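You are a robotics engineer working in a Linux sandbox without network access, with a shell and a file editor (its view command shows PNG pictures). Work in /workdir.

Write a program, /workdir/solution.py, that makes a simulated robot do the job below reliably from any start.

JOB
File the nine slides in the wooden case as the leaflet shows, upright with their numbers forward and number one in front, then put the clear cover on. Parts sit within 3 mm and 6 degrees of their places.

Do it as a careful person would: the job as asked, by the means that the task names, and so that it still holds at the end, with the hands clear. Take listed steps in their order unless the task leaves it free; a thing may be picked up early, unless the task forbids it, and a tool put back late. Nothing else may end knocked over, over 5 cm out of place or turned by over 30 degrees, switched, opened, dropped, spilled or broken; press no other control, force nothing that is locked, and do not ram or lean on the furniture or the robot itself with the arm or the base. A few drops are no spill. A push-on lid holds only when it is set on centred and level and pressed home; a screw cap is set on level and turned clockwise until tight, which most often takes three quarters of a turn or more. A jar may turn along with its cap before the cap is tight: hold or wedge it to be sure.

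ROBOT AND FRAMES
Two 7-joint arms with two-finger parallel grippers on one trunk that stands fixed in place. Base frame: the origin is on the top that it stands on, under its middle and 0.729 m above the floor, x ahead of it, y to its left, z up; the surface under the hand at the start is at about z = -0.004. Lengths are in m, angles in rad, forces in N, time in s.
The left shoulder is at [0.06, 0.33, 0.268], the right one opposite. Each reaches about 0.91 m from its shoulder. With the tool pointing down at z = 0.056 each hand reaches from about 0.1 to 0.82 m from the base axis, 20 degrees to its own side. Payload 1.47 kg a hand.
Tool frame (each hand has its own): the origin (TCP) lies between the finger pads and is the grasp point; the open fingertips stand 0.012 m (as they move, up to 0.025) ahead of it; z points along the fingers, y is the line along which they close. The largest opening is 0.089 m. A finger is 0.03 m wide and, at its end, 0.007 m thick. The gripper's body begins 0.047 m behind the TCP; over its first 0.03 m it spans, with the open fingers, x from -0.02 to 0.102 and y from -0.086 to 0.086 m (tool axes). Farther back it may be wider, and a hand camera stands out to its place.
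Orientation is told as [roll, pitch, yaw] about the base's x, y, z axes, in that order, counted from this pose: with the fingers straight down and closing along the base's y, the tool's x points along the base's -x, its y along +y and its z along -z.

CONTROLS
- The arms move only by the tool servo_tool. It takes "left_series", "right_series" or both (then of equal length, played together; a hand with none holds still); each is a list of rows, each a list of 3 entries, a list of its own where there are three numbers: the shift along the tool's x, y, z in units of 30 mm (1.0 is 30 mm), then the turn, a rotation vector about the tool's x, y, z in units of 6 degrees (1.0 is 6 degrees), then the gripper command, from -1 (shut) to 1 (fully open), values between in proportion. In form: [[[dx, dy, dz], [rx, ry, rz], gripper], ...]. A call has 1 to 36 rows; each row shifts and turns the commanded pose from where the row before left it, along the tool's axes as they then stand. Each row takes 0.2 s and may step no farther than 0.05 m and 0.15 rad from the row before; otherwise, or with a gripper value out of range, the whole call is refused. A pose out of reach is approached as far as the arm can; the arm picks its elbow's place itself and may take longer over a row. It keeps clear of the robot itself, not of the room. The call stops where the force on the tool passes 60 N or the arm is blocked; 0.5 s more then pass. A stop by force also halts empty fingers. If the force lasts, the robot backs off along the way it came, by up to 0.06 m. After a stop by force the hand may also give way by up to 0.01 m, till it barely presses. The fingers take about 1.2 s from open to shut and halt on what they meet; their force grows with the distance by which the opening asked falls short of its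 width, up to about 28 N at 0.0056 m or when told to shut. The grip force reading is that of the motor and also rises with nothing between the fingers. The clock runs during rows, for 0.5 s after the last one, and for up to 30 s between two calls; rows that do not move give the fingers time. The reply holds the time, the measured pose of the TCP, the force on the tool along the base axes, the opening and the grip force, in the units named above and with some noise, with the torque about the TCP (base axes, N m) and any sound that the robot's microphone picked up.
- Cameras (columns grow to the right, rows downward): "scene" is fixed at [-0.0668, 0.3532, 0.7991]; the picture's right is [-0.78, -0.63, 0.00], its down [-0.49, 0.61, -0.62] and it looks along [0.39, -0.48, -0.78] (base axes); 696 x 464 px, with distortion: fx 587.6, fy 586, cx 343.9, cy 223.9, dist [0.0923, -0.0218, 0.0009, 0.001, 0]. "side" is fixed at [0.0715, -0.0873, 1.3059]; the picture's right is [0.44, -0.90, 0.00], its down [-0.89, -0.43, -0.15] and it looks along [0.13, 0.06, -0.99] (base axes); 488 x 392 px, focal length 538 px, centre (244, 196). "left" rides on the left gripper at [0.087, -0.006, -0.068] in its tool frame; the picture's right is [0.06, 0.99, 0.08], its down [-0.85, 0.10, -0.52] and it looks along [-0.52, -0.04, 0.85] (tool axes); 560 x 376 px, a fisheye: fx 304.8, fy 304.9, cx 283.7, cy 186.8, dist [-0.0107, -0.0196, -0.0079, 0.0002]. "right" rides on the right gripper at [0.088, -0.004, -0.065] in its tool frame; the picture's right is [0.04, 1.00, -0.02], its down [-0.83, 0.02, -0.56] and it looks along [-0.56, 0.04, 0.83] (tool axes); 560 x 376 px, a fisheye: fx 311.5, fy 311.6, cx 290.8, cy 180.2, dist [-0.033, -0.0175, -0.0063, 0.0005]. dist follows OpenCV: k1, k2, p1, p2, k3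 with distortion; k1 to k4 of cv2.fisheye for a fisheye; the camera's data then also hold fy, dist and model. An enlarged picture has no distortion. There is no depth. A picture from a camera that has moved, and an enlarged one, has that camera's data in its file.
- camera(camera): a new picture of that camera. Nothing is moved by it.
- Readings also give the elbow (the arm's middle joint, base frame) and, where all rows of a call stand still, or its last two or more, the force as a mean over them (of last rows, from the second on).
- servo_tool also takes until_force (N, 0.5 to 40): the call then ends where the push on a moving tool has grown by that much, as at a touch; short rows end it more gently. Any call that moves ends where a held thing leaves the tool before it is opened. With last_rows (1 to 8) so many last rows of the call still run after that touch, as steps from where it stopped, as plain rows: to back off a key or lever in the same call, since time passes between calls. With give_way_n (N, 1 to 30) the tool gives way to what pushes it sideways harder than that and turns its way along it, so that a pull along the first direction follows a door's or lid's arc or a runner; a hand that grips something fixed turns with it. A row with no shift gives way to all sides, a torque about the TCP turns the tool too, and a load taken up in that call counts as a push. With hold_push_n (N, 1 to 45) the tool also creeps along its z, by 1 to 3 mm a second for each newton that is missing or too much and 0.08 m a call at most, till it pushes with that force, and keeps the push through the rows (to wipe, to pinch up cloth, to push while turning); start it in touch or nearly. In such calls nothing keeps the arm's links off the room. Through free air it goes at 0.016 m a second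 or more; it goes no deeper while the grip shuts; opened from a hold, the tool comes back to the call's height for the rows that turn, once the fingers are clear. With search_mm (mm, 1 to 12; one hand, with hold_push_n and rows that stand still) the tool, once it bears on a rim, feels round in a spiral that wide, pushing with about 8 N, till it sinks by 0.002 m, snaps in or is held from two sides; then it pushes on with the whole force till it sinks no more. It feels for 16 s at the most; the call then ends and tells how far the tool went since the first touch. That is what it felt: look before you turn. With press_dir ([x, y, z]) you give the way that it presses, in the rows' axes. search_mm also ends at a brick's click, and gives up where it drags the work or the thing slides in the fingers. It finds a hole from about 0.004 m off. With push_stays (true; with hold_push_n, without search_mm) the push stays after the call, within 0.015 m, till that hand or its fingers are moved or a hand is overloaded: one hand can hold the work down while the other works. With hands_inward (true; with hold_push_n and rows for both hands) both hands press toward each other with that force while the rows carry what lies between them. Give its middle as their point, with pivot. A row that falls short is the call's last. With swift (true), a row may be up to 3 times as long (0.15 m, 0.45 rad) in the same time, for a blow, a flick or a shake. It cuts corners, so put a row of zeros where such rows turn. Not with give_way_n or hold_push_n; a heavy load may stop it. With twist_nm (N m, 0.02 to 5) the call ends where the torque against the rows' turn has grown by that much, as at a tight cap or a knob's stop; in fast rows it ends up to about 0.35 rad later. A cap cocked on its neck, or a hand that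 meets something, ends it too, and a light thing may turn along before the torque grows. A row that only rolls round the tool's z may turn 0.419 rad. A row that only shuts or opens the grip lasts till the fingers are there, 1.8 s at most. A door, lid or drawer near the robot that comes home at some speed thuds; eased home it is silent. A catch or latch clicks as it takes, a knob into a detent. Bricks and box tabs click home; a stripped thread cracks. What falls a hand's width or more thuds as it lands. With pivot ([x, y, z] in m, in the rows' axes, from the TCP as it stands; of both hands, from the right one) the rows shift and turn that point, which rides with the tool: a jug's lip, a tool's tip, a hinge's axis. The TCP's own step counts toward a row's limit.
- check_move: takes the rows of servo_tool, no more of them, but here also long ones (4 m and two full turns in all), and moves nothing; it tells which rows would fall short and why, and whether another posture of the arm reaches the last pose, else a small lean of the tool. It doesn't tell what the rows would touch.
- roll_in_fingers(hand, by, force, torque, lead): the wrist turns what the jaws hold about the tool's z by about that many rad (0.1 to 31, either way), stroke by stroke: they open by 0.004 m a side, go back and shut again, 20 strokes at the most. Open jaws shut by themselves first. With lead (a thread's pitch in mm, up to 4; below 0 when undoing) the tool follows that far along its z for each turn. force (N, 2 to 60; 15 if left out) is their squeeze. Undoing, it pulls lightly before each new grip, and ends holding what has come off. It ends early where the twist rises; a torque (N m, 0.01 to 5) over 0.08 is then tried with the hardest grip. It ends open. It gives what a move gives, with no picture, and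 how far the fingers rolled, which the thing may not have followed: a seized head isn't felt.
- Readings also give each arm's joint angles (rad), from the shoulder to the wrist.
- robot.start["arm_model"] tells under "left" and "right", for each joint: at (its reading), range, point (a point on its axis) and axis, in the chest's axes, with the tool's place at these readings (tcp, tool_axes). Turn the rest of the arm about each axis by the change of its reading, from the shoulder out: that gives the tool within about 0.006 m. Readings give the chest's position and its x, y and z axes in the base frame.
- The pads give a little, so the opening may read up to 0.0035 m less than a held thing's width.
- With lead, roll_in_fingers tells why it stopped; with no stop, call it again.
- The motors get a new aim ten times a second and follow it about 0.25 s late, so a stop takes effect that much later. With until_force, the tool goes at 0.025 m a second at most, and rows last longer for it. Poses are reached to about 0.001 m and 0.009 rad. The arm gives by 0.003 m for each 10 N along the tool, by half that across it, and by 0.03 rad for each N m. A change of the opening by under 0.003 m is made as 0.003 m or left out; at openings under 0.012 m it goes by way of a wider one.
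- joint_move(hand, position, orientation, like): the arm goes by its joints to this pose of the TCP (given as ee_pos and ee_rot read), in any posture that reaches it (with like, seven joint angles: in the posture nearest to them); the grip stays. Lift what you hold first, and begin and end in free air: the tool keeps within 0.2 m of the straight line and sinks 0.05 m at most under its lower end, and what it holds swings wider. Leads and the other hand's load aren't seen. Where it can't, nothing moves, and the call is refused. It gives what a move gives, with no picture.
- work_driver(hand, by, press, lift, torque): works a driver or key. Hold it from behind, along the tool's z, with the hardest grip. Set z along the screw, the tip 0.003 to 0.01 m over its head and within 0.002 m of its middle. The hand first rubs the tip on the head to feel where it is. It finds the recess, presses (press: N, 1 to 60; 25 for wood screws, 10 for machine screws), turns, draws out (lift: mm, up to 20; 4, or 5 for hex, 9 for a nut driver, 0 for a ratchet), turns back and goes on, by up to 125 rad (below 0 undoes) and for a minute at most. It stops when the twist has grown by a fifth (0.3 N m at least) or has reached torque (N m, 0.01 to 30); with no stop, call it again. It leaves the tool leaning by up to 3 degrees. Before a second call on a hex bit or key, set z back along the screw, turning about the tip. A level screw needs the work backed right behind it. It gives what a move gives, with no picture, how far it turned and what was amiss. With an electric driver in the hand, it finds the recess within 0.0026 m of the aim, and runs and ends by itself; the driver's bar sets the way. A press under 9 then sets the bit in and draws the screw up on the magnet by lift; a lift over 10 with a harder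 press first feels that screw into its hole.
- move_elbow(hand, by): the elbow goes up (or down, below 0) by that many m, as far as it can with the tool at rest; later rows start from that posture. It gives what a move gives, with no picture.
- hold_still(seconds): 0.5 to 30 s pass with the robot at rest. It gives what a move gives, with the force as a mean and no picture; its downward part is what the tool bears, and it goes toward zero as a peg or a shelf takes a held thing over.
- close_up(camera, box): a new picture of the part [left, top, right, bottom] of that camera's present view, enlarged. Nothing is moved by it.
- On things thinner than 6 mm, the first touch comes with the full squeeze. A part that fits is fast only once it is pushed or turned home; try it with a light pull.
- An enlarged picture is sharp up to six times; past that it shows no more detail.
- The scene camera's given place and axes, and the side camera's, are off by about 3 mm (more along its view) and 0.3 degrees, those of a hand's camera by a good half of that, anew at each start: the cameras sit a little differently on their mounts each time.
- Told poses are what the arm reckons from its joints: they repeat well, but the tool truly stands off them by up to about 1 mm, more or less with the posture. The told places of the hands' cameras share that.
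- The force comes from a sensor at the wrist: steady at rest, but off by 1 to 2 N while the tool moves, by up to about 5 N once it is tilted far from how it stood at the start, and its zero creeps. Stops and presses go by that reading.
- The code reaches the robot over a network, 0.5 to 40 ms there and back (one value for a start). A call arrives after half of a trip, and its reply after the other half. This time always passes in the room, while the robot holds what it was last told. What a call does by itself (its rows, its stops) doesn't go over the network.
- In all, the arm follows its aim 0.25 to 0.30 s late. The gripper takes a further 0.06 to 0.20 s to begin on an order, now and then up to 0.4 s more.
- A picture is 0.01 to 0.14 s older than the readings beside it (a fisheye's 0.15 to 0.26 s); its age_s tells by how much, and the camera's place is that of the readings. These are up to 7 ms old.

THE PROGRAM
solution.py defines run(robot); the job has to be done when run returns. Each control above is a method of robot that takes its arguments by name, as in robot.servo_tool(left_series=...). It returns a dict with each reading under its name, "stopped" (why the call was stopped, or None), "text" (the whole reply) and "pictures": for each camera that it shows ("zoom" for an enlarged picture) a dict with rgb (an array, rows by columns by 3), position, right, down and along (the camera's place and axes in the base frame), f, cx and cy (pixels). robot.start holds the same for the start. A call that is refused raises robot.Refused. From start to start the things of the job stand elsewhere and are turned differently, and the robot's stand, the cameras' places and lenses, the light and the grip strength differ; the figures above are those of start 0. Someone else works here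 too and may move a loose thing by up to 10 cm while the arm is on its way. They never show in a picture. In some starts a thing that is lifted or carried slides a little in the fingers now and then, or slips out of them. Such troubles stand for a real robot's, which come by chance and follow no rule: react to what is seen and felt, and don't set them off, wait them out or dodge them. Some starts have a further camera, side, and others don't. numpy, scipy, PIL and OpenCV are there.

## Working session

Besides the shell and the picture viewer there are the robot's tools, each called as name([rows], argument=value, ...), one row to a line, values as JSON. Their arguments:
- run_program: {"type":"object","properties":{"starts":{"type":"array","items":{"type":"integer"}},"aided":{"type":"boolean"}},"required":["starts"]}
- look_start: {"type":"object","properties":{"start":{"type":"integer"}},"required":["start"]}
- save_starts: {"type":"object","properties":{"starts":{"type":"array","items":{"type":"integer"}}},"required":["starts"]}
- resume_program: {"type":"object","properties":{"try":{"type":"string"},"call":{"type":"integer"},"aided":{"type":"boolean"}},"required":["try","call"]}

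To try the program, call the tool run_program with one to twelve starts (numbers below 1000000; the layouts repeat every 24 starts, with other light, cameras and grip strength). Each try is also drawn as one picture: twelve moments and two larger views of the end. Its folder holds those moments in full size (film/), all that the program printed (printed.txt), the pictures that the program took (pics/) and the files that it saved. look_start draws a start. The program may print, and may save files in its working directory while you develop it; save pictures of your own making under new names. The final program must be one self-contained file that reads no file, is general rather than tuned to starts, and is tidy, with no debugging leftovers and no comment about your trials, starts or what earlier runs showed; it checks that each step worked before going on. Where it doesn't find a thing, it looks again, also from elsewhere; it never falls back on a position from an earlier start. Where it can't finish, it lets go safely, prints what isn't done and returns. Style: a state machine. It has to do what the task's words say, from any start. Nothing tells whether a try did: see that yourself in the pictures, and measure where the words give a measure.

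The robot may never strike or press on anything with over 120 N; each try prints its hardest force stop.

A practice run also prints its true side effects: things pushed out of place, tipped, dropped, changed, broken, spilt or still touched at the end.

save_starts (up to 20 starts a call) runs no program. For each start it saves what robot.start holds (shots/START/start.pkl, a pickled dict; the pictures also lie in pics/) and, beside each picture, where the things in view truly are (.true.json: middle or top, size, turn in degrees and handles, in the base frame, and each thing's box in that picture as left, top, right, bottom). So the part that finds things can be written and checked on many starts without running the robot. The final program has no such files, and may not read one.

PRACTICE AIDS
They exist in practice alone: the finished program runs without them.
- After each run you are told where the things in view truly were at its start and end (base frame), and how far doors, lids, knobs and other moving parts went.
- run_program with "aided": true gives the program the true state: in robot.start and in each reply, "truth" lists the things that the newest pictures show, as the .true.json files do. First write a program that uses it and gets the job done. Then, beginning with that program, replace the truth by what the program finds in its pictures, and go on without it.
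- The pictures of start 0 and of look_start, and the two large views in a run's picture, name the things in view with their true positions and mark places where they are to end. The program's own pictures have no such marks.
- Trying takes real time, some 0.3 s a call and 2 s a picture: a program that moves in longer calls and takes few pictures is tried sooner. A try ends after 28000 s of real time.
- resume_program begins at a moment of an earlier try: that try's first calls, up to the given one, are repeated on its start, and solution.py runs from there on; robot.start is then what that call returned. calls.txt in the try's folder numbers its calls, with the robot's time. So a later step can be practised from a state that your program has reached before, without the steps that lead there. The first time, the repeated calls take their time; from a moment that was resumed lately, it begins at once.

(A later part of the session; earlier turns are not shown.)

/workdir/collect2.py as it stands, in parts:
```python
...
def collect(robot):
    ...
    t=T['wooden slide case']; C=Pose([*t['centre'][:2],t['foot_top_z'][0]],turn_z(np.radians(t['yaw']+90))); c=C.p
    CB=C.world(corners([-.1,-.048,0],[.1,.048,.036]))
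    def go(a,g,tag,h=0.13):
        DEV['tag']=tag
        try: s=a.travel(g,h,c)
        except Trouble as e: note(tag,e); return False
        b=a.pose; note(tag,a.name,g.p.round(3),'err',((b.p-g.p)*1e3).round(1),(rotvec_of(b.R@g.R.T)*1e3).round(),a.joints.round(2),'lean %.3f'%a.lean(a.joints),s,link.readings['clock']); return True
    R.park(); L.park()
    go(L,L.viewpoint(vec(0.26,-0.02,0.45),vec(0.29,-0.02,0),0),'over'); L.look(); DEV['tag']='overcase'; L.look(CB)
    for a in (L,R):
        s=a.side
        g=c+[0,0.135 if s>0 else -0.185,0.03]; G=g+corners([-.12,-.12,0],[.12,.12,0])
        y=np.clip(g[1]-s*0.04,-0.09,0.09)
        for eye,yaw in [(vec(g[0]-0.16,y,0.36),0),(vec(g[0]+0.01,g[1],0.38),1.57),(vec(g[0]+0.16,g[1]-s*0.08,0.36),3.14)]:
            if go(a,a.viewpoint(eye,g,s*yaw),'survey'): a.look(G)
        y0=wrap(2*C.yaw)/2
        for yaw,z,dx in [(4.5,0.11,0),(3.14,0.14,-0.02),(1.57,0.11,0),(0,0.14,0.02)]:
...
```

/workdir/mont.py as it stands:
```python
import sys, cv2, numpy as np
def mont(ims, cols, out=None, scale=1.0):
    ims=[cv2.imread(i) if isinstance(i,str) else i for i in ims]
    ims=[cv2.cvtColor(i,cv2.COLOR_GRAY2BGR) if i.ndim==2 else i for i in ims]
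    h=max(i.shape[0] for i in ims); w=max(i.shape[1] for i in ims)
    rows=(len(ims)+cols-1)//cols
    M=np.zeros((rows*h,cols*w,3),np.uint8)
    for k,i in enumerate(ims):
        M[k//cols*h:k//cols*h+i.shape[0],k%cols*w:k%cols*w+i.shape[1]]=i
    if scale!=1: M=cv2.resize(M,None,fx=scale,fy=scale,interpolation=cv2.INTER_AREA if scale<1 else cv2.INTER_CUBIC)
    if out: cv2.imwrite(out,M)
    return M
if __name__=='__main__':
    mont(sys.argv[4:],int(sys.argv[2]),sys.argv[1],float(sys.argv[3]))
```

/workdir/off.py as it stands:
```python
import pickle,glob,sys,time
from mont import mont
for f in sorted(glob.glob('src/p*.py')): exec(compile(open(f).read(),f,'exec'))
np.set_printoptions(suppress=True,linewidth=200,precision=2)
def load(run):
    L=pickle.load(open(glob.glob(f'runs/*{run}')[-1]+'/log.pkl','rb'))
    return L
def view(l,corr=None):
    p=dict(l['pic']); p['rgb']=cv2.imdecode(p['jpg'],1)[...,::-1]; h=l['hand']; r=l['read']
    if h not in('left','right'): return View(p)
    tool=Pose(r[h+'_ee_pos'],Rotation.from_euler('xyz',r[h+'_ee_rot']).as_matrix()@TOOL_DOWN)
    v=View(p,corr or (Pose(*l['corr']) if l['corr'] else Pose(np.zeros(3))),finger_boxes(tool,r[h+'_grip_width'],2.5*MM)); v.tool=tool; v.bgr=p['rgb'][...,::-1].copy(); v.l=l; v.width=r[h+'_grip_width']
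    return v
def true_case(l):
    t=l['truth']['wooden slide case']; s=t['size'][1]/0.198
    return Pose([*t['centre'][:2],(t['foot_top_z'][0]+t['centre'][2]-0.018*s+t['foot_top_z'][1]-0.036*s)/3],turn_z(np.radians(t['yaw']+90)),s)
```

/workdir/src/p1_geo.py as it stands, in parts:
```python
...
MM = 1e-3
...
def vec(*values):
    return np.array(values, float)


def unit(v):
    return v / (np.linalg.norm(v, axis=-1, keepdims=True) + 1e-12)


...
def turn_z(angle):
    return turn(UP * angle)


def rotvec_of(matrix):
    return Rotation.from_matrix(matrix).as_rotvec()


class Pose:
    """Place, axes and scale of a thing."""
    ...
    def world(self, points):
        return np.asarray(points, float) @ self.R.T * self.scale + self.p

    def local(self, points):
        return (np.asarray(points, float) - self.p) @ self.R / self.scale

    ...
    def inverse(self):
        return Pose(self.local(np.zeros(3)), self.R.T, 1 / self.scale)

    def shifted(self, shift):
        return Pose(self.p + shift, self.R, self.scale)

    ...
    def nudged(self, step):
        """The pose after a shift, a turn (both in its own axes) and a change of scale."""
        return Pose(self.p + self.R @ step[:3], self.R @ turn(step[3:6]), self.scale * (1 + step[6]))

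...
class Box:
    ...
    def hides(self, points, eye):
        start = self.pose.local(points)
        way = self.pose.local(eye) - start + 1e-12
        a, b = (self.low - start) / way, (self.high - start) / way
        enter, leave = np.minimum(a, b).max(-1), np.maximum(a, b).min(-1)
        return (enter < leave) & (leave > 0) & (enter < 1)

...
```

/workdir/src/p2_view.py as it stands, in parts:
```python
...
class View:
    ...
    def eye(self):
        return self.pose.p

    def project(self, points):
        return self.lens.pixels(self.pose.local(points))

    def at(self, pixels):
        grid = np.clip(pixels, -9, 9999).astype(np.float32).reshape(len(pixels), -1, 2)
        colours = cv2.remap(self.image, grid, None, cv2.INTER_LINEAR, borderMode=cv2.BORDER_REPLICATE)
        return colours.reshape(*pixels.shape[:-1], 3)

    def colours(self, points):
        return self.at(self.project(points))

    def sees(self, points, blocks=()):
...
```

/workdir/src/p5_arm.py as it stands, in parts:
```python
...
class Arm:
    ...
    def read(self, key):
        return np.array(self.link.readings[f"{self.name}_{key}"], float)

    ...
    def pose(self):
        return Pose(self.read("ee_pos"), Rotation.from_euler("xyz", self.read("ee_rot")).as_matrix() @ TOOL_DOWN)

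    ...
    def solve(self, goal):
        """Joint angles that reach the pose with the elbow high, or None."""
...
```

View /workdir/v/a.png

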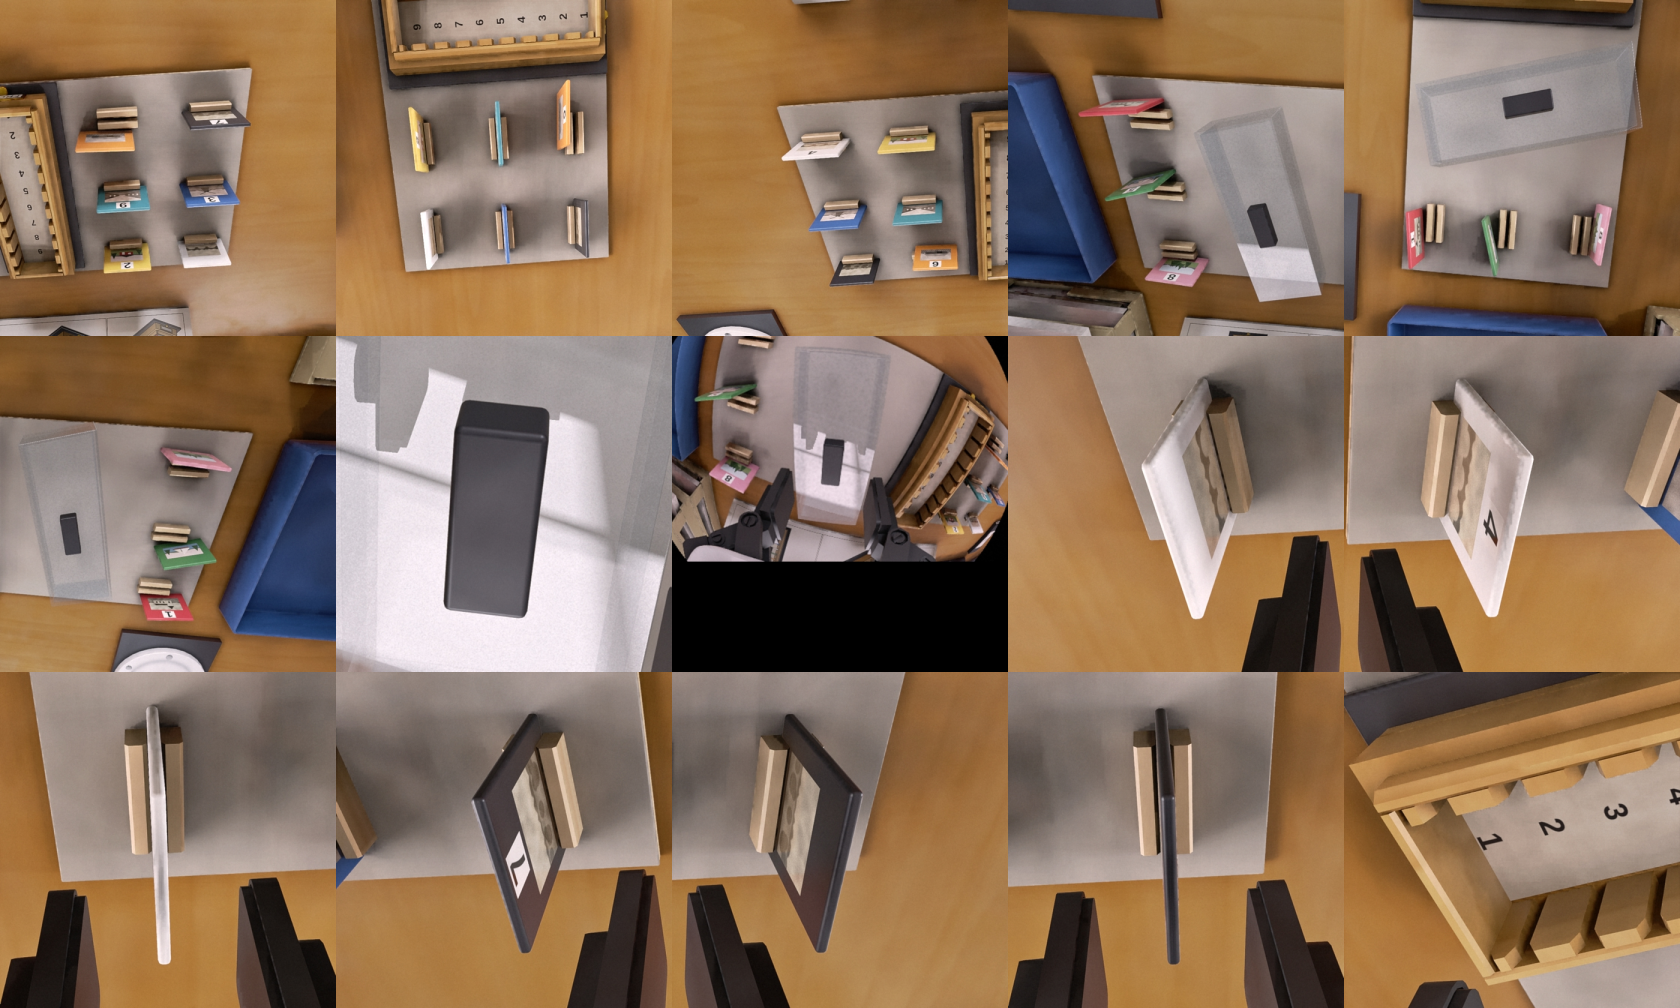

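```bash
cd /workdir && cat > src/p3_fit.py <<'EOF'
# ---------------------------------------------------------------- fitting outlines to pictures
# An outline is an array with one row for each sample: its point, its tangent, its outward
# direction (all in the thing's own frame) and the kind of contrast expected there.

ANY, WOOD, DARK = range(3)


def corners(low, high):
    return np.array([[x, y, z] for x in (low[0], high[0]) for y in (low[1], high[1]) for z in (low[2], high[2])])


def grid(first, second, third):
    return np.stack(np.meshgrid(first, second, third, indexing="ij"), -1).squeeze()


def edge(a, b, outward, kind, spacing):
    count = max(2, int(np.linalg.norm(b - a) / spacing))
    points = a + (np.arange(count)[:, None] + 0.5) / count * (b - a)
    return np.hstack([points, np.tile(np.r_[unit(b - a), outward, kind], (count, 1))])


def box_outline(low, high, eye, kind, spacing, radius=0.0):
    """The silhouette of a box with rounded edges as it is seen from eye."""
    bounds, rows = {-1: low + radius, 1: high - radius}, [np.zeros((0, 10))]
    for k in range(3):
        i, j = (k + 1) % 3, (k + 2) % 3
        for si in (-1, 1):
            for sj in (-1, 1):
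                a = bounds[-1].copy()
                a[i], a[j] = bounds[si][i], bounds[sj][j]
                if (si * (eye - a)[i] > 0) != (sj * (eye - a)[j] > 0):
                    b = a.copy()
                    b[k] = bounds[1][k]
                    outward = unit(np.cross(b - a, eye - a))
                    outward *= np.sign(si * outward[i] + sj * outward[j])
                    rows.append(edge(a + radius * outward, b + radius * outward, outward, kind, spacing))
    return np.vstack(rows)


class Trace:
    """The contrast that one view shows across each visible sample of an outline."""

    def __init__(self, view, pose, outline, offsets, blocks=()):
        rows = outline(pose.local(view.eye))
        self.view, self.offsets, self.total = view, offsets, len(rows)
        rows = rows[view.sees(pose.world(rows[:, :3]), blocks)]
        self.points, self.kinds = rows[:, :3], rows[:, 9].astype(int)
        self.pixels, along, out = (view.project(pose.world(self.points + 1e-4 * way))
                                   for way in (0, rows[:, 3:6], rows[:, 6:9]))
        tangent = unit(along - self.pixels)
        self.normals = tangent[:, ::-1] * [1, -1]
        self.normals *= np.sign(((out - self.pixels) * self.normals).sum(1))[:, None]
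        self.density = view.lens.focal[0] / view.pose.local(pose.world(self.points))[:, 2]
        self.strength = np.zeros((len(rows), len(offsets)))
        if len(rows):
            centres = self.pixels[:, None] + (self.density[:, None] * offsets)[..., None] * self.normals[:, None]
            gap = (np.maximum(0.9, 0.6 * self.density * (offsets[1] - offsets[0]))[:, None] * self.normals)[:, None]
            run = (np.clip(0.5 * MM * self.density, 0.7, 3)[:, None] * tangent)[:, None]
            inner, outer = (sum(view.at(centres + side * gap + k * run) for k in (-1, 0, 1)) / 3 for side in (-1, 1))
            step = inner - outer
            contrast = np.choose(self.kinds[:, None], [np.linalg.norm(step, axis=-1),
                                                       1.5 * (step[..., 0] - step[..., 2]), -1.7 * step.mean(-1)])
            self.strength = np.maximum(contrast, 0) / (0.5 + (inner + outer).mean(-1) / 2)

    def moves(self, pose, camera=None):
        """How far each sample moves across its edge (m) when the thing, or the camera, has this pose."""
        pixels = self.view.lens.pixels((camera or self.view.pose).local(pose.world(self.points)))
        return ((pixels - self.pixels) * self.normals).sum(1) / self.density

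    def peaks(self, expected, radius):
        """Offset and weight of the best edge near the expected offset of each sample."""
        s = self.strength
        is_peak = (s[:, 1:-1] >= s[:, :-2]) & (s[:, 1:-1] > s[:, 2:])
        near = np.exp(-0.5 * ((self.offsets[1:-1] - expected[:, None]) / radius) ** 2)
        best = np.argmax(is_peak * s[:, 1:-1] * near, axis=1) + 1
        index = np.arange(len(s))
        before, peak, after = s[index, best - 1], s[index, best], s[index, best + 1]
        fraction = np.clip(0.5 * (before - after) / (before - 2 * peak + after - 1e-9), -0.5, 0.5)
        weight = peak ** 2 / (peak ** 2 + 0.07 ** 2) * is_peak[index, best - 1]
        return self.offsets[best] + fraction * (self.offsets[1] - self.offsets[0]), weight


class Fit:
    """The pose near a guess at which an outline agrees best with the views.

    spread gives how far the guess may be off: shifts, turns (in the thing's axes) and scale.
    support is the share of the visible outline that lies on an edge, seen the share visible."""

    def __init__(self, guess, outline, views, spread, blocks=(), reach=None):
        spread = np.array(spread, float)
        self.pose, self.traces, self.support, self.supports, self.seen = guess, [], 0.0, [0.0], 0.0
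        reach = reach or spread[:3].max() + 1.5 * MM
        total = np.zeros(7)
        for search, span in ((True, reach), (False, 1.5 * MM)):
            offsets = np.linspace(-span, span, 2 * int(np.clip(span / (0.15 * MM), 12, 40)) + 1)
            traces = [Trace(view, self.pose, outline, offsets, blocks) for view in views]
            self.traces = [trace for trace in traces if len(trace.points) >= 8]
            if not self.traces:
                return
            slopes = [np.array([t.moves(self.pose.nudged(1e-3 * step)) * 1e3 for step in np.diag(spread)]).T
                      for t in self.traces]
            x = self.search(np.vstack(slopes), offsets) if search else np.zeros(7)
            x = self.refine(x, slopes, total, max(0.35 * MM, 1.5 * (offsets[1] - offsets[0])))
            self.pose, total = self.pose.nudged(x * spread), total + x
        self.seen = sum(len(t.points) for t in self.traces) / sum(t.total for t in self.traces)

    def search(self, slopes, offsets):
        strength = np.vstack([trace.strength for trace in self.traces])
        merit, step = strength / (strength + 0.15), offsets[1] - offsets[0]
        random, best = np.random.default_rng(0), np.zeros((1, 7))
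        rows = np.arange(len(merit))
        for width, count in ((1.0, 1500), (0.35, 800), (0.12, 500), (0.04, 300)):
            tried = best[random.integers(len(best), size=count)] + random.uniform(-width, width, (count, 7))
            tried = np.vstack([best, np.clip(tried, -1.2, 1.2)])
            slack = max(0.5, 0.1 * width * len(offsets) / 2)
            soft = ndimage.gaussian_filter1d(ndimage.maximum_filter1d(merit, 1 + 2 * int(slack / 2)), slack)
            soft[:, [0, -1]] = 0
            bins = np.clip(np.rint((tried @ slopes.T - offsets[0]) / step), 0, len(offsets) - 1).astype(int)
            score = soft[rows, bins].mean(1) - 0.004 * (tried ** 2).sum(1)
            best = tried[np.argsort(-score)[:25]]
        return best[0]

    def refine(self, x, slopes, total, radius):
        for factor in (1.6, 1.3, 1, 1):
            normal, right, agreed = np.eye(7) * 4, -(total + x) * 4, []
            for trace, slope in zip(self.traces, slopes):
                near = factor * max(radius, 0.8 / trace.density.mean())
                offset, weight = trace.peaks(slope @ x, near)
                error = offset - slope @ x
                agreed.append(weight * np.exp(-0.5 * (error / near) ** 2))
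                weighted = slope.T * agreed[-1] / near ** 2
                normal, right = normal + weighted @ slope, right + weighted @ error
                trace.found, trace.weight = offset, agreed[-1]
            x = x + np.linalg.solve(normal, right)
        self.supports = [float(weights.mean()) for weights in agreed]
        self.support = float(np.concatenate(agreed).mean())
        return x


EOF
cat >> off.py <<'EOF'
def draw(fit,k=1):
    out=[]
    for t in fit.traces:
        im=cv2.resize(t.view.bgr,None,fx=k,fy=k,interpolation=cv2.INTER_CUBIC)
        u=(t.view.project(fit.pose.world(t.points))+0.5)*k-0.5
        for p,w in zip(u,t.weight): cv2.circle(im,(int(p[0]*16),int(p[1]*16)),20,(0,int(255*w),int(255*(1-w))),-1,cv2.LINE_AA,4)
        out.append(im)
    return out
EOF
cat > m2.py <<'EOF'
exec(open('off.py').read())
names=['bx','by','bz0','bz1','px','py','pz','pitch','d5']
G0=np.array([90,35.5,4,26,80,19.8,12,18,-5.])*MM
def parts(G):
    bx,by,z0,z1,px,py,pz=G[:7]; return vec(-bx,-by,z0),vec(bx,by,z1),px,py,pz
I=Pose(np.zeros(3))
WALLS=[Box(Pose(np.zeros(3),turn_z(a)),lo,hi) for a in(0,np.pi) for lo,hi in [(vec(-85,20.5,0)*MM,vec(85,31,36)*MM),(vec(80.5,-31,0)*MM,vec(85,31,36)*MM)]]
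def outl(G):
    def f(eye):
        lo,hi,px,py,pz=parts(G)
        rows=[box_outline(lo,hi,eye,WOOD,3*MM)]
        for s in(-1,1):
            rows+=[edge(vec(-px+.003,s*py,pz),vec(px-.003,s*py,pz),vec(0,s,0),WOOD,3*MM),edge(vec(s*px,-py+.002,pz),vec(s*px,py-.002,pz),vec(s,0,0),WOOD,2*MM)]
        r=np.vstack(rows); hid=np.zeros(len(r),bool)
        for b in WALLS: hid|=b.hides(r[:,:3],eye)
        return r[~hid]
    return f
def remap(P,G,G1):
    P=P.copy(); body=np.abs(P[:,2]-G[6])>1e-7
    P[body,0]*=G1[0]/G[0]; P[body,1]*=G1[1]/G[1]; P[body,2]=G1[2]+(P[body,2]-G[2])*(G1[3]-G1[2])/(G[3]-G[2])
    P[~body,0]*=G1[4]/G[4]; P[~body,1]*=G1[5]/G[5]; P[~body,2]=G1[6]; return P
res_all={}
for run in ['007_start70','007_start36']:
  L=load(run)
  for h in('left','right'):
    V=[view(l) for l in L if l['hand']==h and l['tag'] in('cal','detail','overcase')]
    C=true_case(V[0].l); G=G0.copy(); corr=np.zeros(7)
    for it in range(3):
        for v in V: v.pose=v.told.nudged(corr)
        F=[Fit(C,outl(G),[v],np.array([.004,.004,.003,0,0,.02,0.0])*(1 if it==0 else 0.3)) for v in V]
        def res(x):
            c=C.nudged(np.r_[x[:2],0,0,0,x[3],0]); G1=G.copy(); G1[:7]+=x[10:17]; out=[x[4:7]/0.002,x[7:10]/0.003,x[10:17]/0.01,x[2:3]*1e3]
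            for f in F:
                for t in f.traces:
                    P=t.points; t.points=remap(P,G,G1); out.append((t.moves(c,t.view.told.nudged(np.r_[x[4:10],0]))-t.found)*np.sqrt(t.weight)/0.0003); t.points=P
            return np.concatenate(out)
        x0=np.zeros(17); x0[4:10]=corr[:6]
        r=least_squares(res,x0,x_scale=1e-3,loss='soft_l1'); x=r.x
        C=C.nudged(np.r_[x[:2],0,0,0,x[3],0]); G[:7]+=x[10:17]; corr[:6]=x[4:10]
    print(run,h,'s %.3f'%C.scale,'G',G[:7]*1e3,'corr',corr[:6]*1e3,'C',C.p*1e3,np.degrees(C.yaw).round(2),'rms %.3f'%(r.fun[14:].std()*0.3),np.array([f.support for f in F]).min())
    res_all[run,h]=(C.p,C.R,C.scale,corr,G)
    if run.endswith('70'):
        J=[view(l,I.nudged(corr)) for l in L if l['hand']==h and l['tag']=='jitter']
        print(np.array([C.local(Fit(C,outl(G),[v],[.002,.002,0,0,0,.01,0]).pose.p)[:2]*1e3 for v in J]).T)
pickle.dump(res_all,open('m2.pkl','wb'))
mont([draw(f)[0] for f in F[:8]],4,'v/a.png',0.7)
EOF
python3 m2.py
```

```text
007_start70 left s 0.995 G [91.46 35.96  6.27 27.12 80.12 20.51 11.67] corr [ 1.06  0.82 -2.93 -3.25  4.54  1.73] C [282.67 -52.72  -1.91] 0.58 rms 0.126 0.0
[[-0.24 -0.27 -0.05 -0.28 -0.12 -0.19 -0.07 -0.07 -0.13 -0.07 -0.31 -0.06]
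 [ 0.16  0.16  0.05  0.14  0.04  0.14  0.13  0.15  0.1   0.06  0.18  0.18]]
007_start70 right s 0.995 G [85.75 34.13 19.02 38.34 77.73 20.66 23.4 ] corr [-0.68  5.14 -0.72 -2.6  -0.42  1.16] C [283.1  -51.9   -1.91] 0.41 rms 0.116 0.2857160641056803
[[-0.21 -0.18 -0.25 -0.35 -0.35 -0.25 -0.23 -0.41  0.18 -0.28 -0.39 -0.3 ]
 [ 0.31  0.33  0.26  0.25  0.12  0.26  0.25  0.34  0.03 -0.06 -0.1   0.1 ]]
007_start36 left s 0.924 G [90.87 36.09  4.16 25.11 81.46 21.82  8.33] corr [ 1.67 -1.03 -2.81  1.02  2.49 -1.01] C [318.68 -31.43  -1.64] -162.48 rms 0.100 0.44188257796654035
007_start36 right s 0.924 G [85.27 34.05 20.58 40.76 76.54 20.61 24.56] corr [ 2.23  3.69 -0.62  2.83 -7.92  9.98] C [319.47 -31.57  -1.64] -163.26 rms 0.106 0.28927470791259485
```

View /workdir/v/a.png

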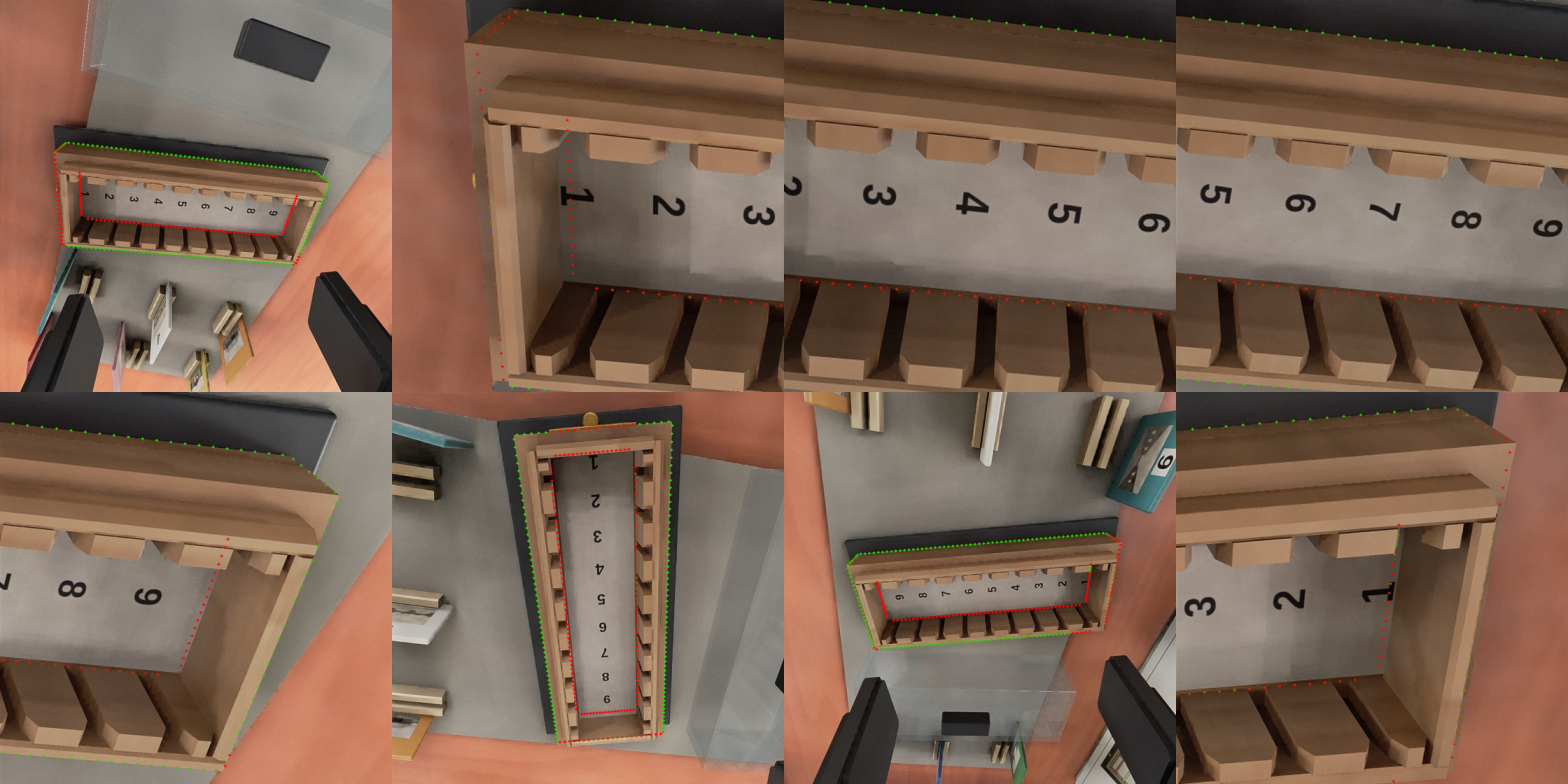

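```bash
cd /workdir && cat > m3.py <<'EOF'
exec(open('off.py').read())
I=Pose(np.zeros(3))
WALLS=[Box(Pose(np.zeros(3),turn_z(a)),lo,hi) for a in(0,np.pi) for lo,hi in [(vec(-85,20.5,0)*MM,vec(85,31,35)*MM),(vec(80.5,-31,0)*MM,vec(85,31,35)*MM)]]
out={}
for run in ['007_start70','007_start36']:
    L=load(run); V=[view(l) for l in L if l['tag'] in('cal','detail','overcase','survey')]
    C=true_case(V[0].l); obs=[]
    for i,v in enumerate(V):
        for d in range(1,9):
            c=vec(-77+18*d,0,11)*MM; r=np.arange(-7.5,7.51,0.1)*MM; Q=grid(r,r,[0])+c
            K=c+corners([-.004,-.004,0],[.004,.004,0])
            if not v.sees(C.world(c+corners([-.008,-.008,0],[.008,.008,0]))).all() or any(b.hides(K,C.local(v.eye)).any() for b in WALLS): continue
            g=v.colours(C.world(Q)).mean(-1); bg=np.median(g); dk=np.clip((bg-g)/(bg-g.min())-0.3,0,1)
            if dk[[0,-1]].max()>0 or dk[:,[0,-1]].max()>0: continue
            p=(Q*dk[...,None]).sum((0,1))/dk.sum(); obs.append((i,d,v.project(C.world(p))))
    def unpack(x):
        return x[:18].reshape(9,2),x[18],{'left':x[19:25],'right':x[25:31]},x[31:35],x[35:].reshape(-1,3)
    def cam(x,i):
        D,z,cr,w,jit=unpack(x); h=V[i].l['hand']; c=V[i].told.nudged(np.r_[cr[h],0])
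        if h=='right': c=C@Pose(w[:3],turn_z(w[3]))@C.inverse()@c
        return c.shifted(jit[i])
    def res(x):
        D,z,cr,w,jit=unpack(x); cams=[cam(x,i) for i in range(len(V))]; o=[]
        for i,d,u in obs:
            q=cams[i].local(C.world(vec(-77+18*d,0,11)*MM+[*D[d],z])); o.append((V[i].lens.pixels(q)-u)*q[2]/V[i].lens.focal[0]/0.00005)
        return np.concatenate(o+[x[:18]/0.1]+[c/[.002,.002,.002,.003,.003,.003] for c in cr.values()]+[w/0.002,jit.ravel()/0.0002])
    r=least_squares(res,np.zeros(35+3*len(V)),x_scale=1e-3,loss='soft_l1'); D,z,cr,w,jit=unpack(r.x)
    print(run,len(obs),'rms',r.fun[:2*len(obs)].std()*0.05,'z',11+z*1e3,{k:v*1e3 for k,v in cr.items()},'w',w*1e3)
    print(' dx',D[1:,0]*1e3,'dy',D[1:,1]*1e3,'pitch abs',(18+np.polyfit(range(8),D[1:,0]*1e3,1)[0])*C.scale)
    print(' jit',[(V[i].l['tag'],(jit[i]*1e3).round(2).tolist()) for i in range(len(V)) if V[i].l['tag']!='detail'])
    out[run]=({V[i].l['n']:(cam(r.x,i).p,cam(r.x,i).R) for i in range(len(V))},D,z,cr)
pickle.dump(out,open('m3.pkl','wb'))
EOF
python3 m3.py
```

```text
007_start70 123 rms 0.027997113451778816 z 12.534455992138511 {'left': array([ 1.67,  1.4 , -2.21, -0.92,  2.14, -0.4 ]), 'right': array([-0.46,  0.38, -0.38, -0.89,  2.15, -1.42])} w [-0.54 -0.85  0.43  0.95]
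 dx [-1.11 -0.89 -0.92 -0.63 -0.84 -0.07 -0.72 -0.42] dy [-0.24 -0.78 -0.67 -0.56 -0.63 -0.83 -0.99 -1.2 ] pitch abs 18.00433126558841
 jit [('overcase', [0.18, 0.52, 0.09]), ('survey', [-0.04, 0.03, -0.04]), ('survey', [-0.03, -0.07, -0.18]), ('survey', [-0.0, -0.0, -0.0]), ('cal', [-0.08, -0.12, -0.39]), ('cal', [0.04, 0.02, 0.04]), ('cal', [0.05, -0.07, 0.04]), ('cal', [-0.13, -0.1, 0.01]), ('survey', [0.0, -0.0, 0.0]), ('survey', [0.0, 0.0, 0.0]), ('survey', [-0.0, -0.0, -0.0]), ('cal', [0.04, 0.01, -0.08]), ('cal', [-0.02, -0.07, 0.03]), ('cal', [-0.05, -0.09, -0.42]), ('cal', [0.06, -0.12, 0.07])]
007_start36 74 rms 0.032544320828647444 z 11.213175675719366 {'left': array([ 1.62, -0.44, -1.9 ,  1.9 ,  2.54, -1.92]), 'right': array([ 0.08, -2.32,  0.24,  2.  , -0.57, -2.32])} w [ 0.03 -0.34 -1.15  0.38]
 dx [-1.78 -1.38 -1.44 -1.14 -1.32 -0.59 -1.25 -1.04] dy [-0.11 -0.66 -0.56 -0.46 -0.55 -0.78 -0.98 -1.26] pitch abs 16.725975370063107
 jit [('overcase', [0.01, 0.16, 0.02]), ('survey', [0.09, 0.09, -0.04]), ('survey', [0.0, -0.0, 0.0]), ('survey', [0.01, 0.15, -0.06]), ('cal', [-0.1, 0.0, 0.13]), ('cal', [-0.09, -0.17, -0.13]), ('cal', [0.07, -0.08, -0.28]), ('cal', [0.14, 0.18, 0.13]), ('survey', [-0.0, -0.0, 0.0]), ('survey', [-0.0, -0.0, 0.0]), ('survey', [0.0, -0.0, 0.0]), ('cal', [-0.04, -0.01, -0.06]), ('cal', [0.24, 0.04, -0.02]), ('cal', [-0.02, 0.03, -0.01]), ('cal', [0.05, -0.09, -0.0])]
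```

```bash
cd /workdir && cat > m4.py <<'EOF'
src=open('m2.py').read().split('res_all={}')[0].replace('vec(0,s,0),WOOD','vec(0,-s,0),DARK').replace('vec(s,0,0),WOOD','vec(-s,0,0),WOOD'); exec(src)
M=pickle.load(open('m3.pkl','rb')); out={}
for run,s in [('007_start70',1.0),('007_start36',0.929)]:
    L=load(run); V=[view(l) for l in L if l['tag'] in('cal','detail')]
    for v in V: v.pose=Pose(*M[run][0][v.l['n']])
    C=true_case(V[0].l); C.p[2]+=(0.011+M[run][2])*C.scale-0.012*s; C.scale=s; G=G0.copy(); G[:7]=np.array([90.5,35.8,4,26,80.5,20.5,12])*MM
    for it in range(4):
        f=Fit(C,outl(G),V,np.array([.001,.001,0,0,0,.01,0.0])); C=f.pose
        for t in f.traces: t.found,t.weight=t.peaks(t.moves(C),0.001 if it<2 else 0.0004)
        def res(x):
            c=C.nudged(np.r_[x[:2],0,0,0,x[2],0]); G1=G.copy(); G1[:6]+=x[3:9]; out=[x[3:]/0.01]
            for t in f.traces:
                P=t.points; t.points=remap(P,G,G1); out.append((t.moves(c)-t.found)*np.sqrt(t.weight)/0.0001); t.points=P
            return np.concatenate(out)
        r=least_squares(res,np.zeros(9),x_scale=1e-3,loss='cauchy'); x=r.x
        C=C.nudged(np.r_[x[:2],0,0,0,x[2],0]); G[:6]+=x[3:9]
    print(run,'G',G[:7]*1e3,'C',C.p*1e3,np.degrees(C.yaw).round(2),'mad %.3f'%(np.median(abs(r.fun))*0.1),f.support)
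    out[run]=(C.p,C.R,s)
    # glyphs
    gl=[]
    for d in range(9):
        r=np.arange(-5,5.01,0.05)*MM; c=vec(-78+18*d,0,12)*MM; Q=grid(-r,-r,[0])+c; A=[];W=[]
        for v in V:
            if v.l['tag']!='detail' or not v.sees(C.world(Q[::20,::20].reshape(-1,3))).all(): continue
            g=v.colours(C.world(Q)).mean(-1); bg=np.percentile(g,70); A.append(np.clip((bg-g)/(bg-np.percentile(g,3)),0,1))
        gl.append(np.mean(A,0))
    out[run+'g']=gl
    if s==1:
        def rect(v,Q,k=10): return (v.colours(C.world(Q*MM))[...,::-1]*255).astype(np.uint8)
        D=[v for v in V if v.l['tag']=='detail']
        ims=[]
        for v,x0 in((D[0],-95),(D[3],35)):
            sy=-np.sign(C.local(v.eye)[1])
            im=rect(v,grid(np.arange(x0,x0+60,0.08),[sy*21.3],np.arange(40,5,-0.08)).transpose(1,0,2)).copy()
            for x in range(-72,73,18): cv2.line(im,(int((x-x0)/0.08),0),(int((x-x0)/0.08),500),(0,0,255),1)
            for z in (12,30,34,36): cv2.line(im,(0,int((40-z)/0.08)),(800,int((40-z)/0.08)),(255,0,0),1)
            ims.append(im)
pickle.dump(out,open('m4.pkl','wb'))
A=mont(ims,2); B=mont([(255-255*g).astype(np.uint8) for run in ['007_start70','007_start36'] for g in out[run+'g']],9,None,1500/1809)
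cv2.imwrite('v/a.png',np.vstack([A[:,:1500],B[:,:1500]]))
EOF
python3 m4.py
```

```text
007_start70 G [90.48 35.69  6.66 26.63 80.91 19.99 12.  ] C [282.86 -52.77  -1.44] 0.65 mad 0.048 0.8156609513548978
007_start36 G [90.44 35.69  6.65 26.44 81.66 19.97 12.  ] C [319.35 -31.23  -2.42] -162.43 mad 0.046 0.7878130537087373
```

View /workdir/v/a.png

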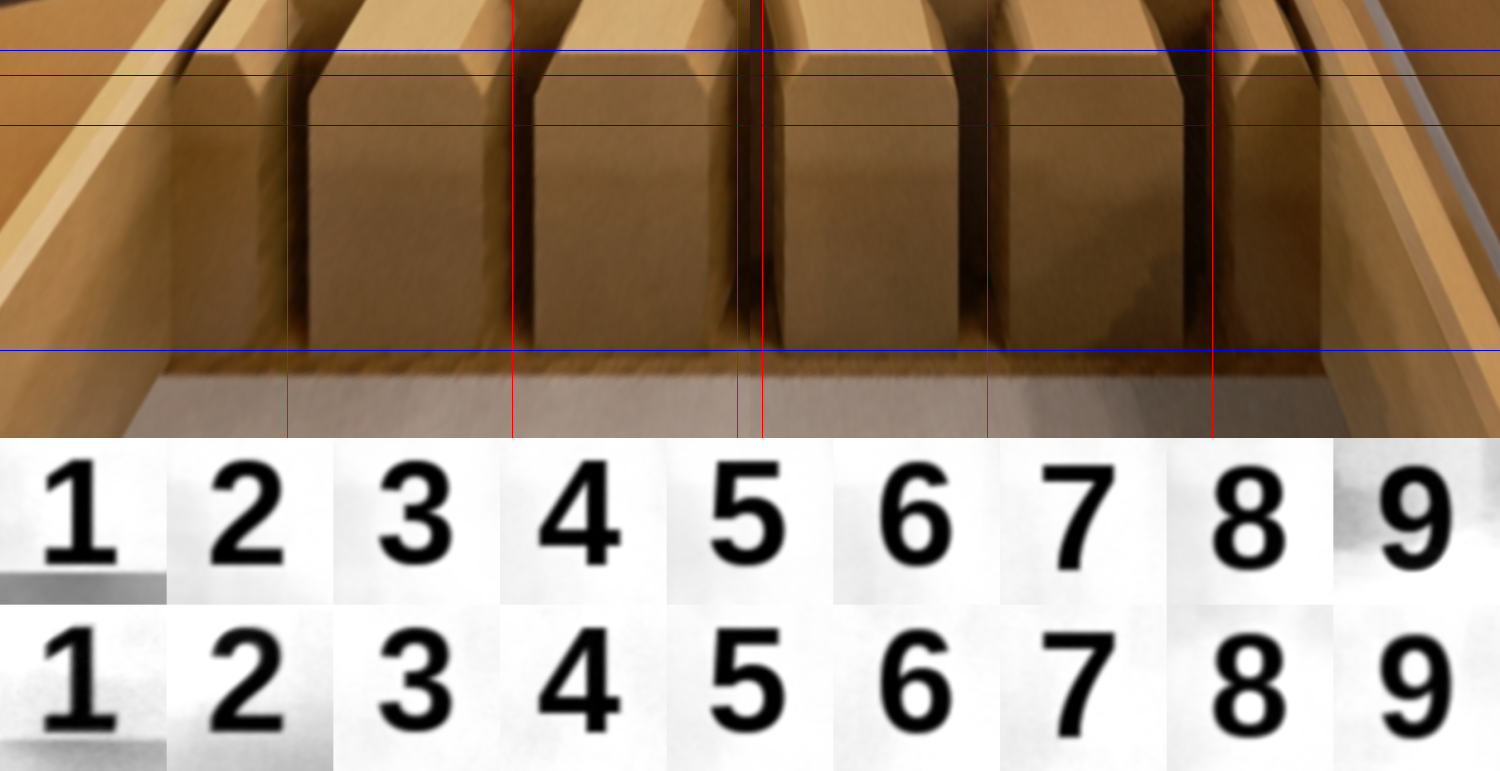

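```bash
cd /workdir && cat > m5.py <<'EOF'
exec(open('off.py').read())
I=Pose(np.zeros(3))
M=pickle.load(open('m3.pkl','rb')); M4=pickle.load(open('m4.pkl','rb'))
rows=[]
for d in range(9):
    g=(M4['007_start70g'][d]+M4['007_start36g'][d])/2
    if d==0: g[158:]=0
    # rows run from +x to -x; new centre: x=-77.4 (new origin) = -77.68 old => +0.32
    xs=0.32+(13.5-np.arange(28))*0.25; ys=(11.5-np.arange(24))*0.25
    b=ndimage.map_coordinates(g,np.meshgrid((5-xs)/0.05,(5-ys)/0.05,indexing='ij'),order=1)>0.5
    rows.append(np.packbits(b).tobytes().hex())
open('glyphs.txt','w').write(''.join('    "%s"\n    "%s",\n'%(r[:84],r[84:]) for r in rows))
N='red yellow blue white green orange black pink teal'.split(); ims=[]
for run,s in [('007_start70',1.0),('007_start36',0.929)]:
    L=load(run); cr={h:I.nudged(np.r_[c,0]) for h,c in M[run][3].items()}
    z0=M4[run][0][2]; fr=[];bk=[]
    for n in N:
        V=[view(l,cr[l['hand']]) for l in L if l['tag']=='slide:'+n]
        t=V[0].l['truth'][n+' lecture slide']; S=Pose(t['centre'],turn_z(np.radians(t['yaw']+90)),s)
        H=vec(1.5,25,25)*MM; o=[]
        for rad in (0.6,1.0,1.4):
            f=Fit(S,lambda e:box_outline(-H,H,e,ANY,1.5*MM,rad*MM),V,[.002,.002,.003,0,0.02,.04,.02]); o.append((round(f.support,3),round(f.pose.scale/s,4)))
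        print(n,len(V),'d',S.local(f.pose.p)*1e3,'z/s %.2f'%((f.pose.p[2]-z0)*1e3/s),np.degrees(rotvec_of(S.R.T@f.pose.R)),np.array(o).ravel()*100)
        for side,lst in((-1,fr),(1,bk)):
            v=max(V,key=lambda v:side*f.pose.local(v.eye)[0]); r=np.arange(27,-27,-0.3)*MM
            lst.append((v.colours(f.pose.world(grid([side*0.0015],-side*r,r).transpose(1,0,2)))[...,::-1]*255).astype(np.uint8))
    ims+=fr+bk
    V=[view(l,cr[l['hand']]) for l in L if l['tag'] in('cover','survey','cal') and l['hand']=='right']
    t=V[-1].l['truth']['clear slide cover']; K=Pose([*t['centre'][:2],z0],turn_z(np.radians(t['yaw']+90)),s)
    for name,g,rad,kind in [('knob',vec(17,7,44,54),1*MM,DARK),('cover',vec(89.7,34.2,0,44),0,ANY)]:
        def sc(g): return Fit(K,lambda e:box_outline(vec(-g[0],-g[1],g[2])*MM,g[[0,1,3]]*MM,e,kind,1.5*MM,rad),V,[.002,.002,0,0,0,.03,0] if name=='knob' else [1e-4]*2+[0]*5)
        for st in (2,1,1,0.5,0.25):
            for k in range(4):
                c=[g+st*m*np.eye(4)[k] for m in(-1,0,1)]; g=max(c,key=lambda g:sc(g).support)
        f=sc(g); print(name,g,f.support,K.local(f.pose.p)*1e3,np.degrees(f.pose.yaw-K.yaw)); K=f.pose
mont(ims,9,'v/a.png')
EOF
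python3 m5.py
```

```text
red 1 d [-0.43  0.34  0.88] z/s 25.32 [0.   0.37 0.19] [ 82.8   99.53  82.5  100.01  81.5  100.49]
yellow 3 d [-0.21 -1.25  1.38] z/s 25.82 [-0.   -0.22 -0.7 ] [ 71.    99.02  71.    99.92  70.8  100.95]
blue 3 d [-0.47 -0.84  1.03] z/s 25.47 [ 0.   -0.06 -0.55] [ 72.8   98.65  73.1   99.48  72.8  100.27]
white 3 d [-0.25  0.81  1.38] z/s 25.82 [ 0.    0.14 -0.66] [ 76.6   99.03  76.8   99.95  76.8  100.86]
green 2 d [ 0.14 -0.61  0.3 ] z/s 24.73 [ 0.   -0.27 -0.17] [ 77.5   99.12  77.5   99.88  77.5  100.62]
orange 3 d [0.54 0.87 1.05] z/s 25.49 [-0.    0.07  0.22] [ 79.7   98.84  79.4   99.75  78.6  100.71]
black 3 d [-0.23 -0.52  0.96] z/s 25.39 [ 0.   -0.13 -0.59] [ 76.5   98.29  77.3   99.17  77.5  100.03]
pink 3 d [ 0.3  -0.14  1.13] z/s 25.56 [-0.   -0.12 -0.34] [ 82.    98.96  81.9   99.92  81.3  100.94]
teal 3 d [ 0.06 -0.79  1.65] z/s 26.08 [-0.   -0.11 -0.54] [ 70.4   98.58  71.4   99.35  71.5  100.21]
knob [19.75  8.   42.75 53.25] 0.8089650032315465 [0.   0.51 0.  ] -0.5282200802310464
cover [88.95 34.2   0.75 42.  ] 0.41871427698313873 [0.2  0.04 0.  ] 0.0
red 3 d [ 0.39  0.63 -0.97] z/s 25.32 [ 0.    0.03 -0.08] [ 81.6   98.47  82.    99.38  81.8  100.28]
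yellow 3 d [ 0.21 -0.56 -0.69] z/s 25.60 [ 0.    0.01 -0.18] [ 61.    98.89  61.2   99.73  60.8  100.67]
blue 3 d [-0.24  0.47  0.4 ] z/s 26.69 [ 0.    0.16 -0.29] [ 74.5   98.59  74.8   99.43  74.6  100.28]
white 3 d [ 0.14 -0.38 -0.63] z/s 25.66 [-0.   -0.18 -0.18] [ 73.8   99.39  74.   100.28  73.8  101.17]
green 3 d [-0.3   0.3  -0.02] z/s 26.27 [ 0.    0.15 -0.17] [ 86.4   98.62  86.4   99.52  86.2  100.46]
orange 3 d [ 0.5   0.37 -0.11] z/s 26.18 [ 0.    0.09 -0.21] [ 75.8   98.62  75.9   99.54  75.4  100.55]
black 2 d [0.53 0.83 0.86] z/s 27.15 [ 0.   -0.17 -0.22] [90.6  98.08 90.6  98.85 90.2  99.62]
pink 3 d [-0.25  0.22 -0.19] z/s 26.09 [ 0.   -0.13  0.09] [ 72.    98.65  72.2   99.53  71.8  100.6 ]
teal 3 d [-0.02  0.99 -1.17] z/s 25.11 [-0.   0.1  0.2] [ 77.9   98.56  78.4   99.45  78.6  100.47]
knob [19.75  7.75 43.75 55.25] 0.7741064270570767 [-0.21 -0.7   0.  ] 0.363691971311113
cover [89.2  33.7   1.5  43.75] 0.30711488582706314 [ 0.01 -0.14  0.  ] 0.0
```

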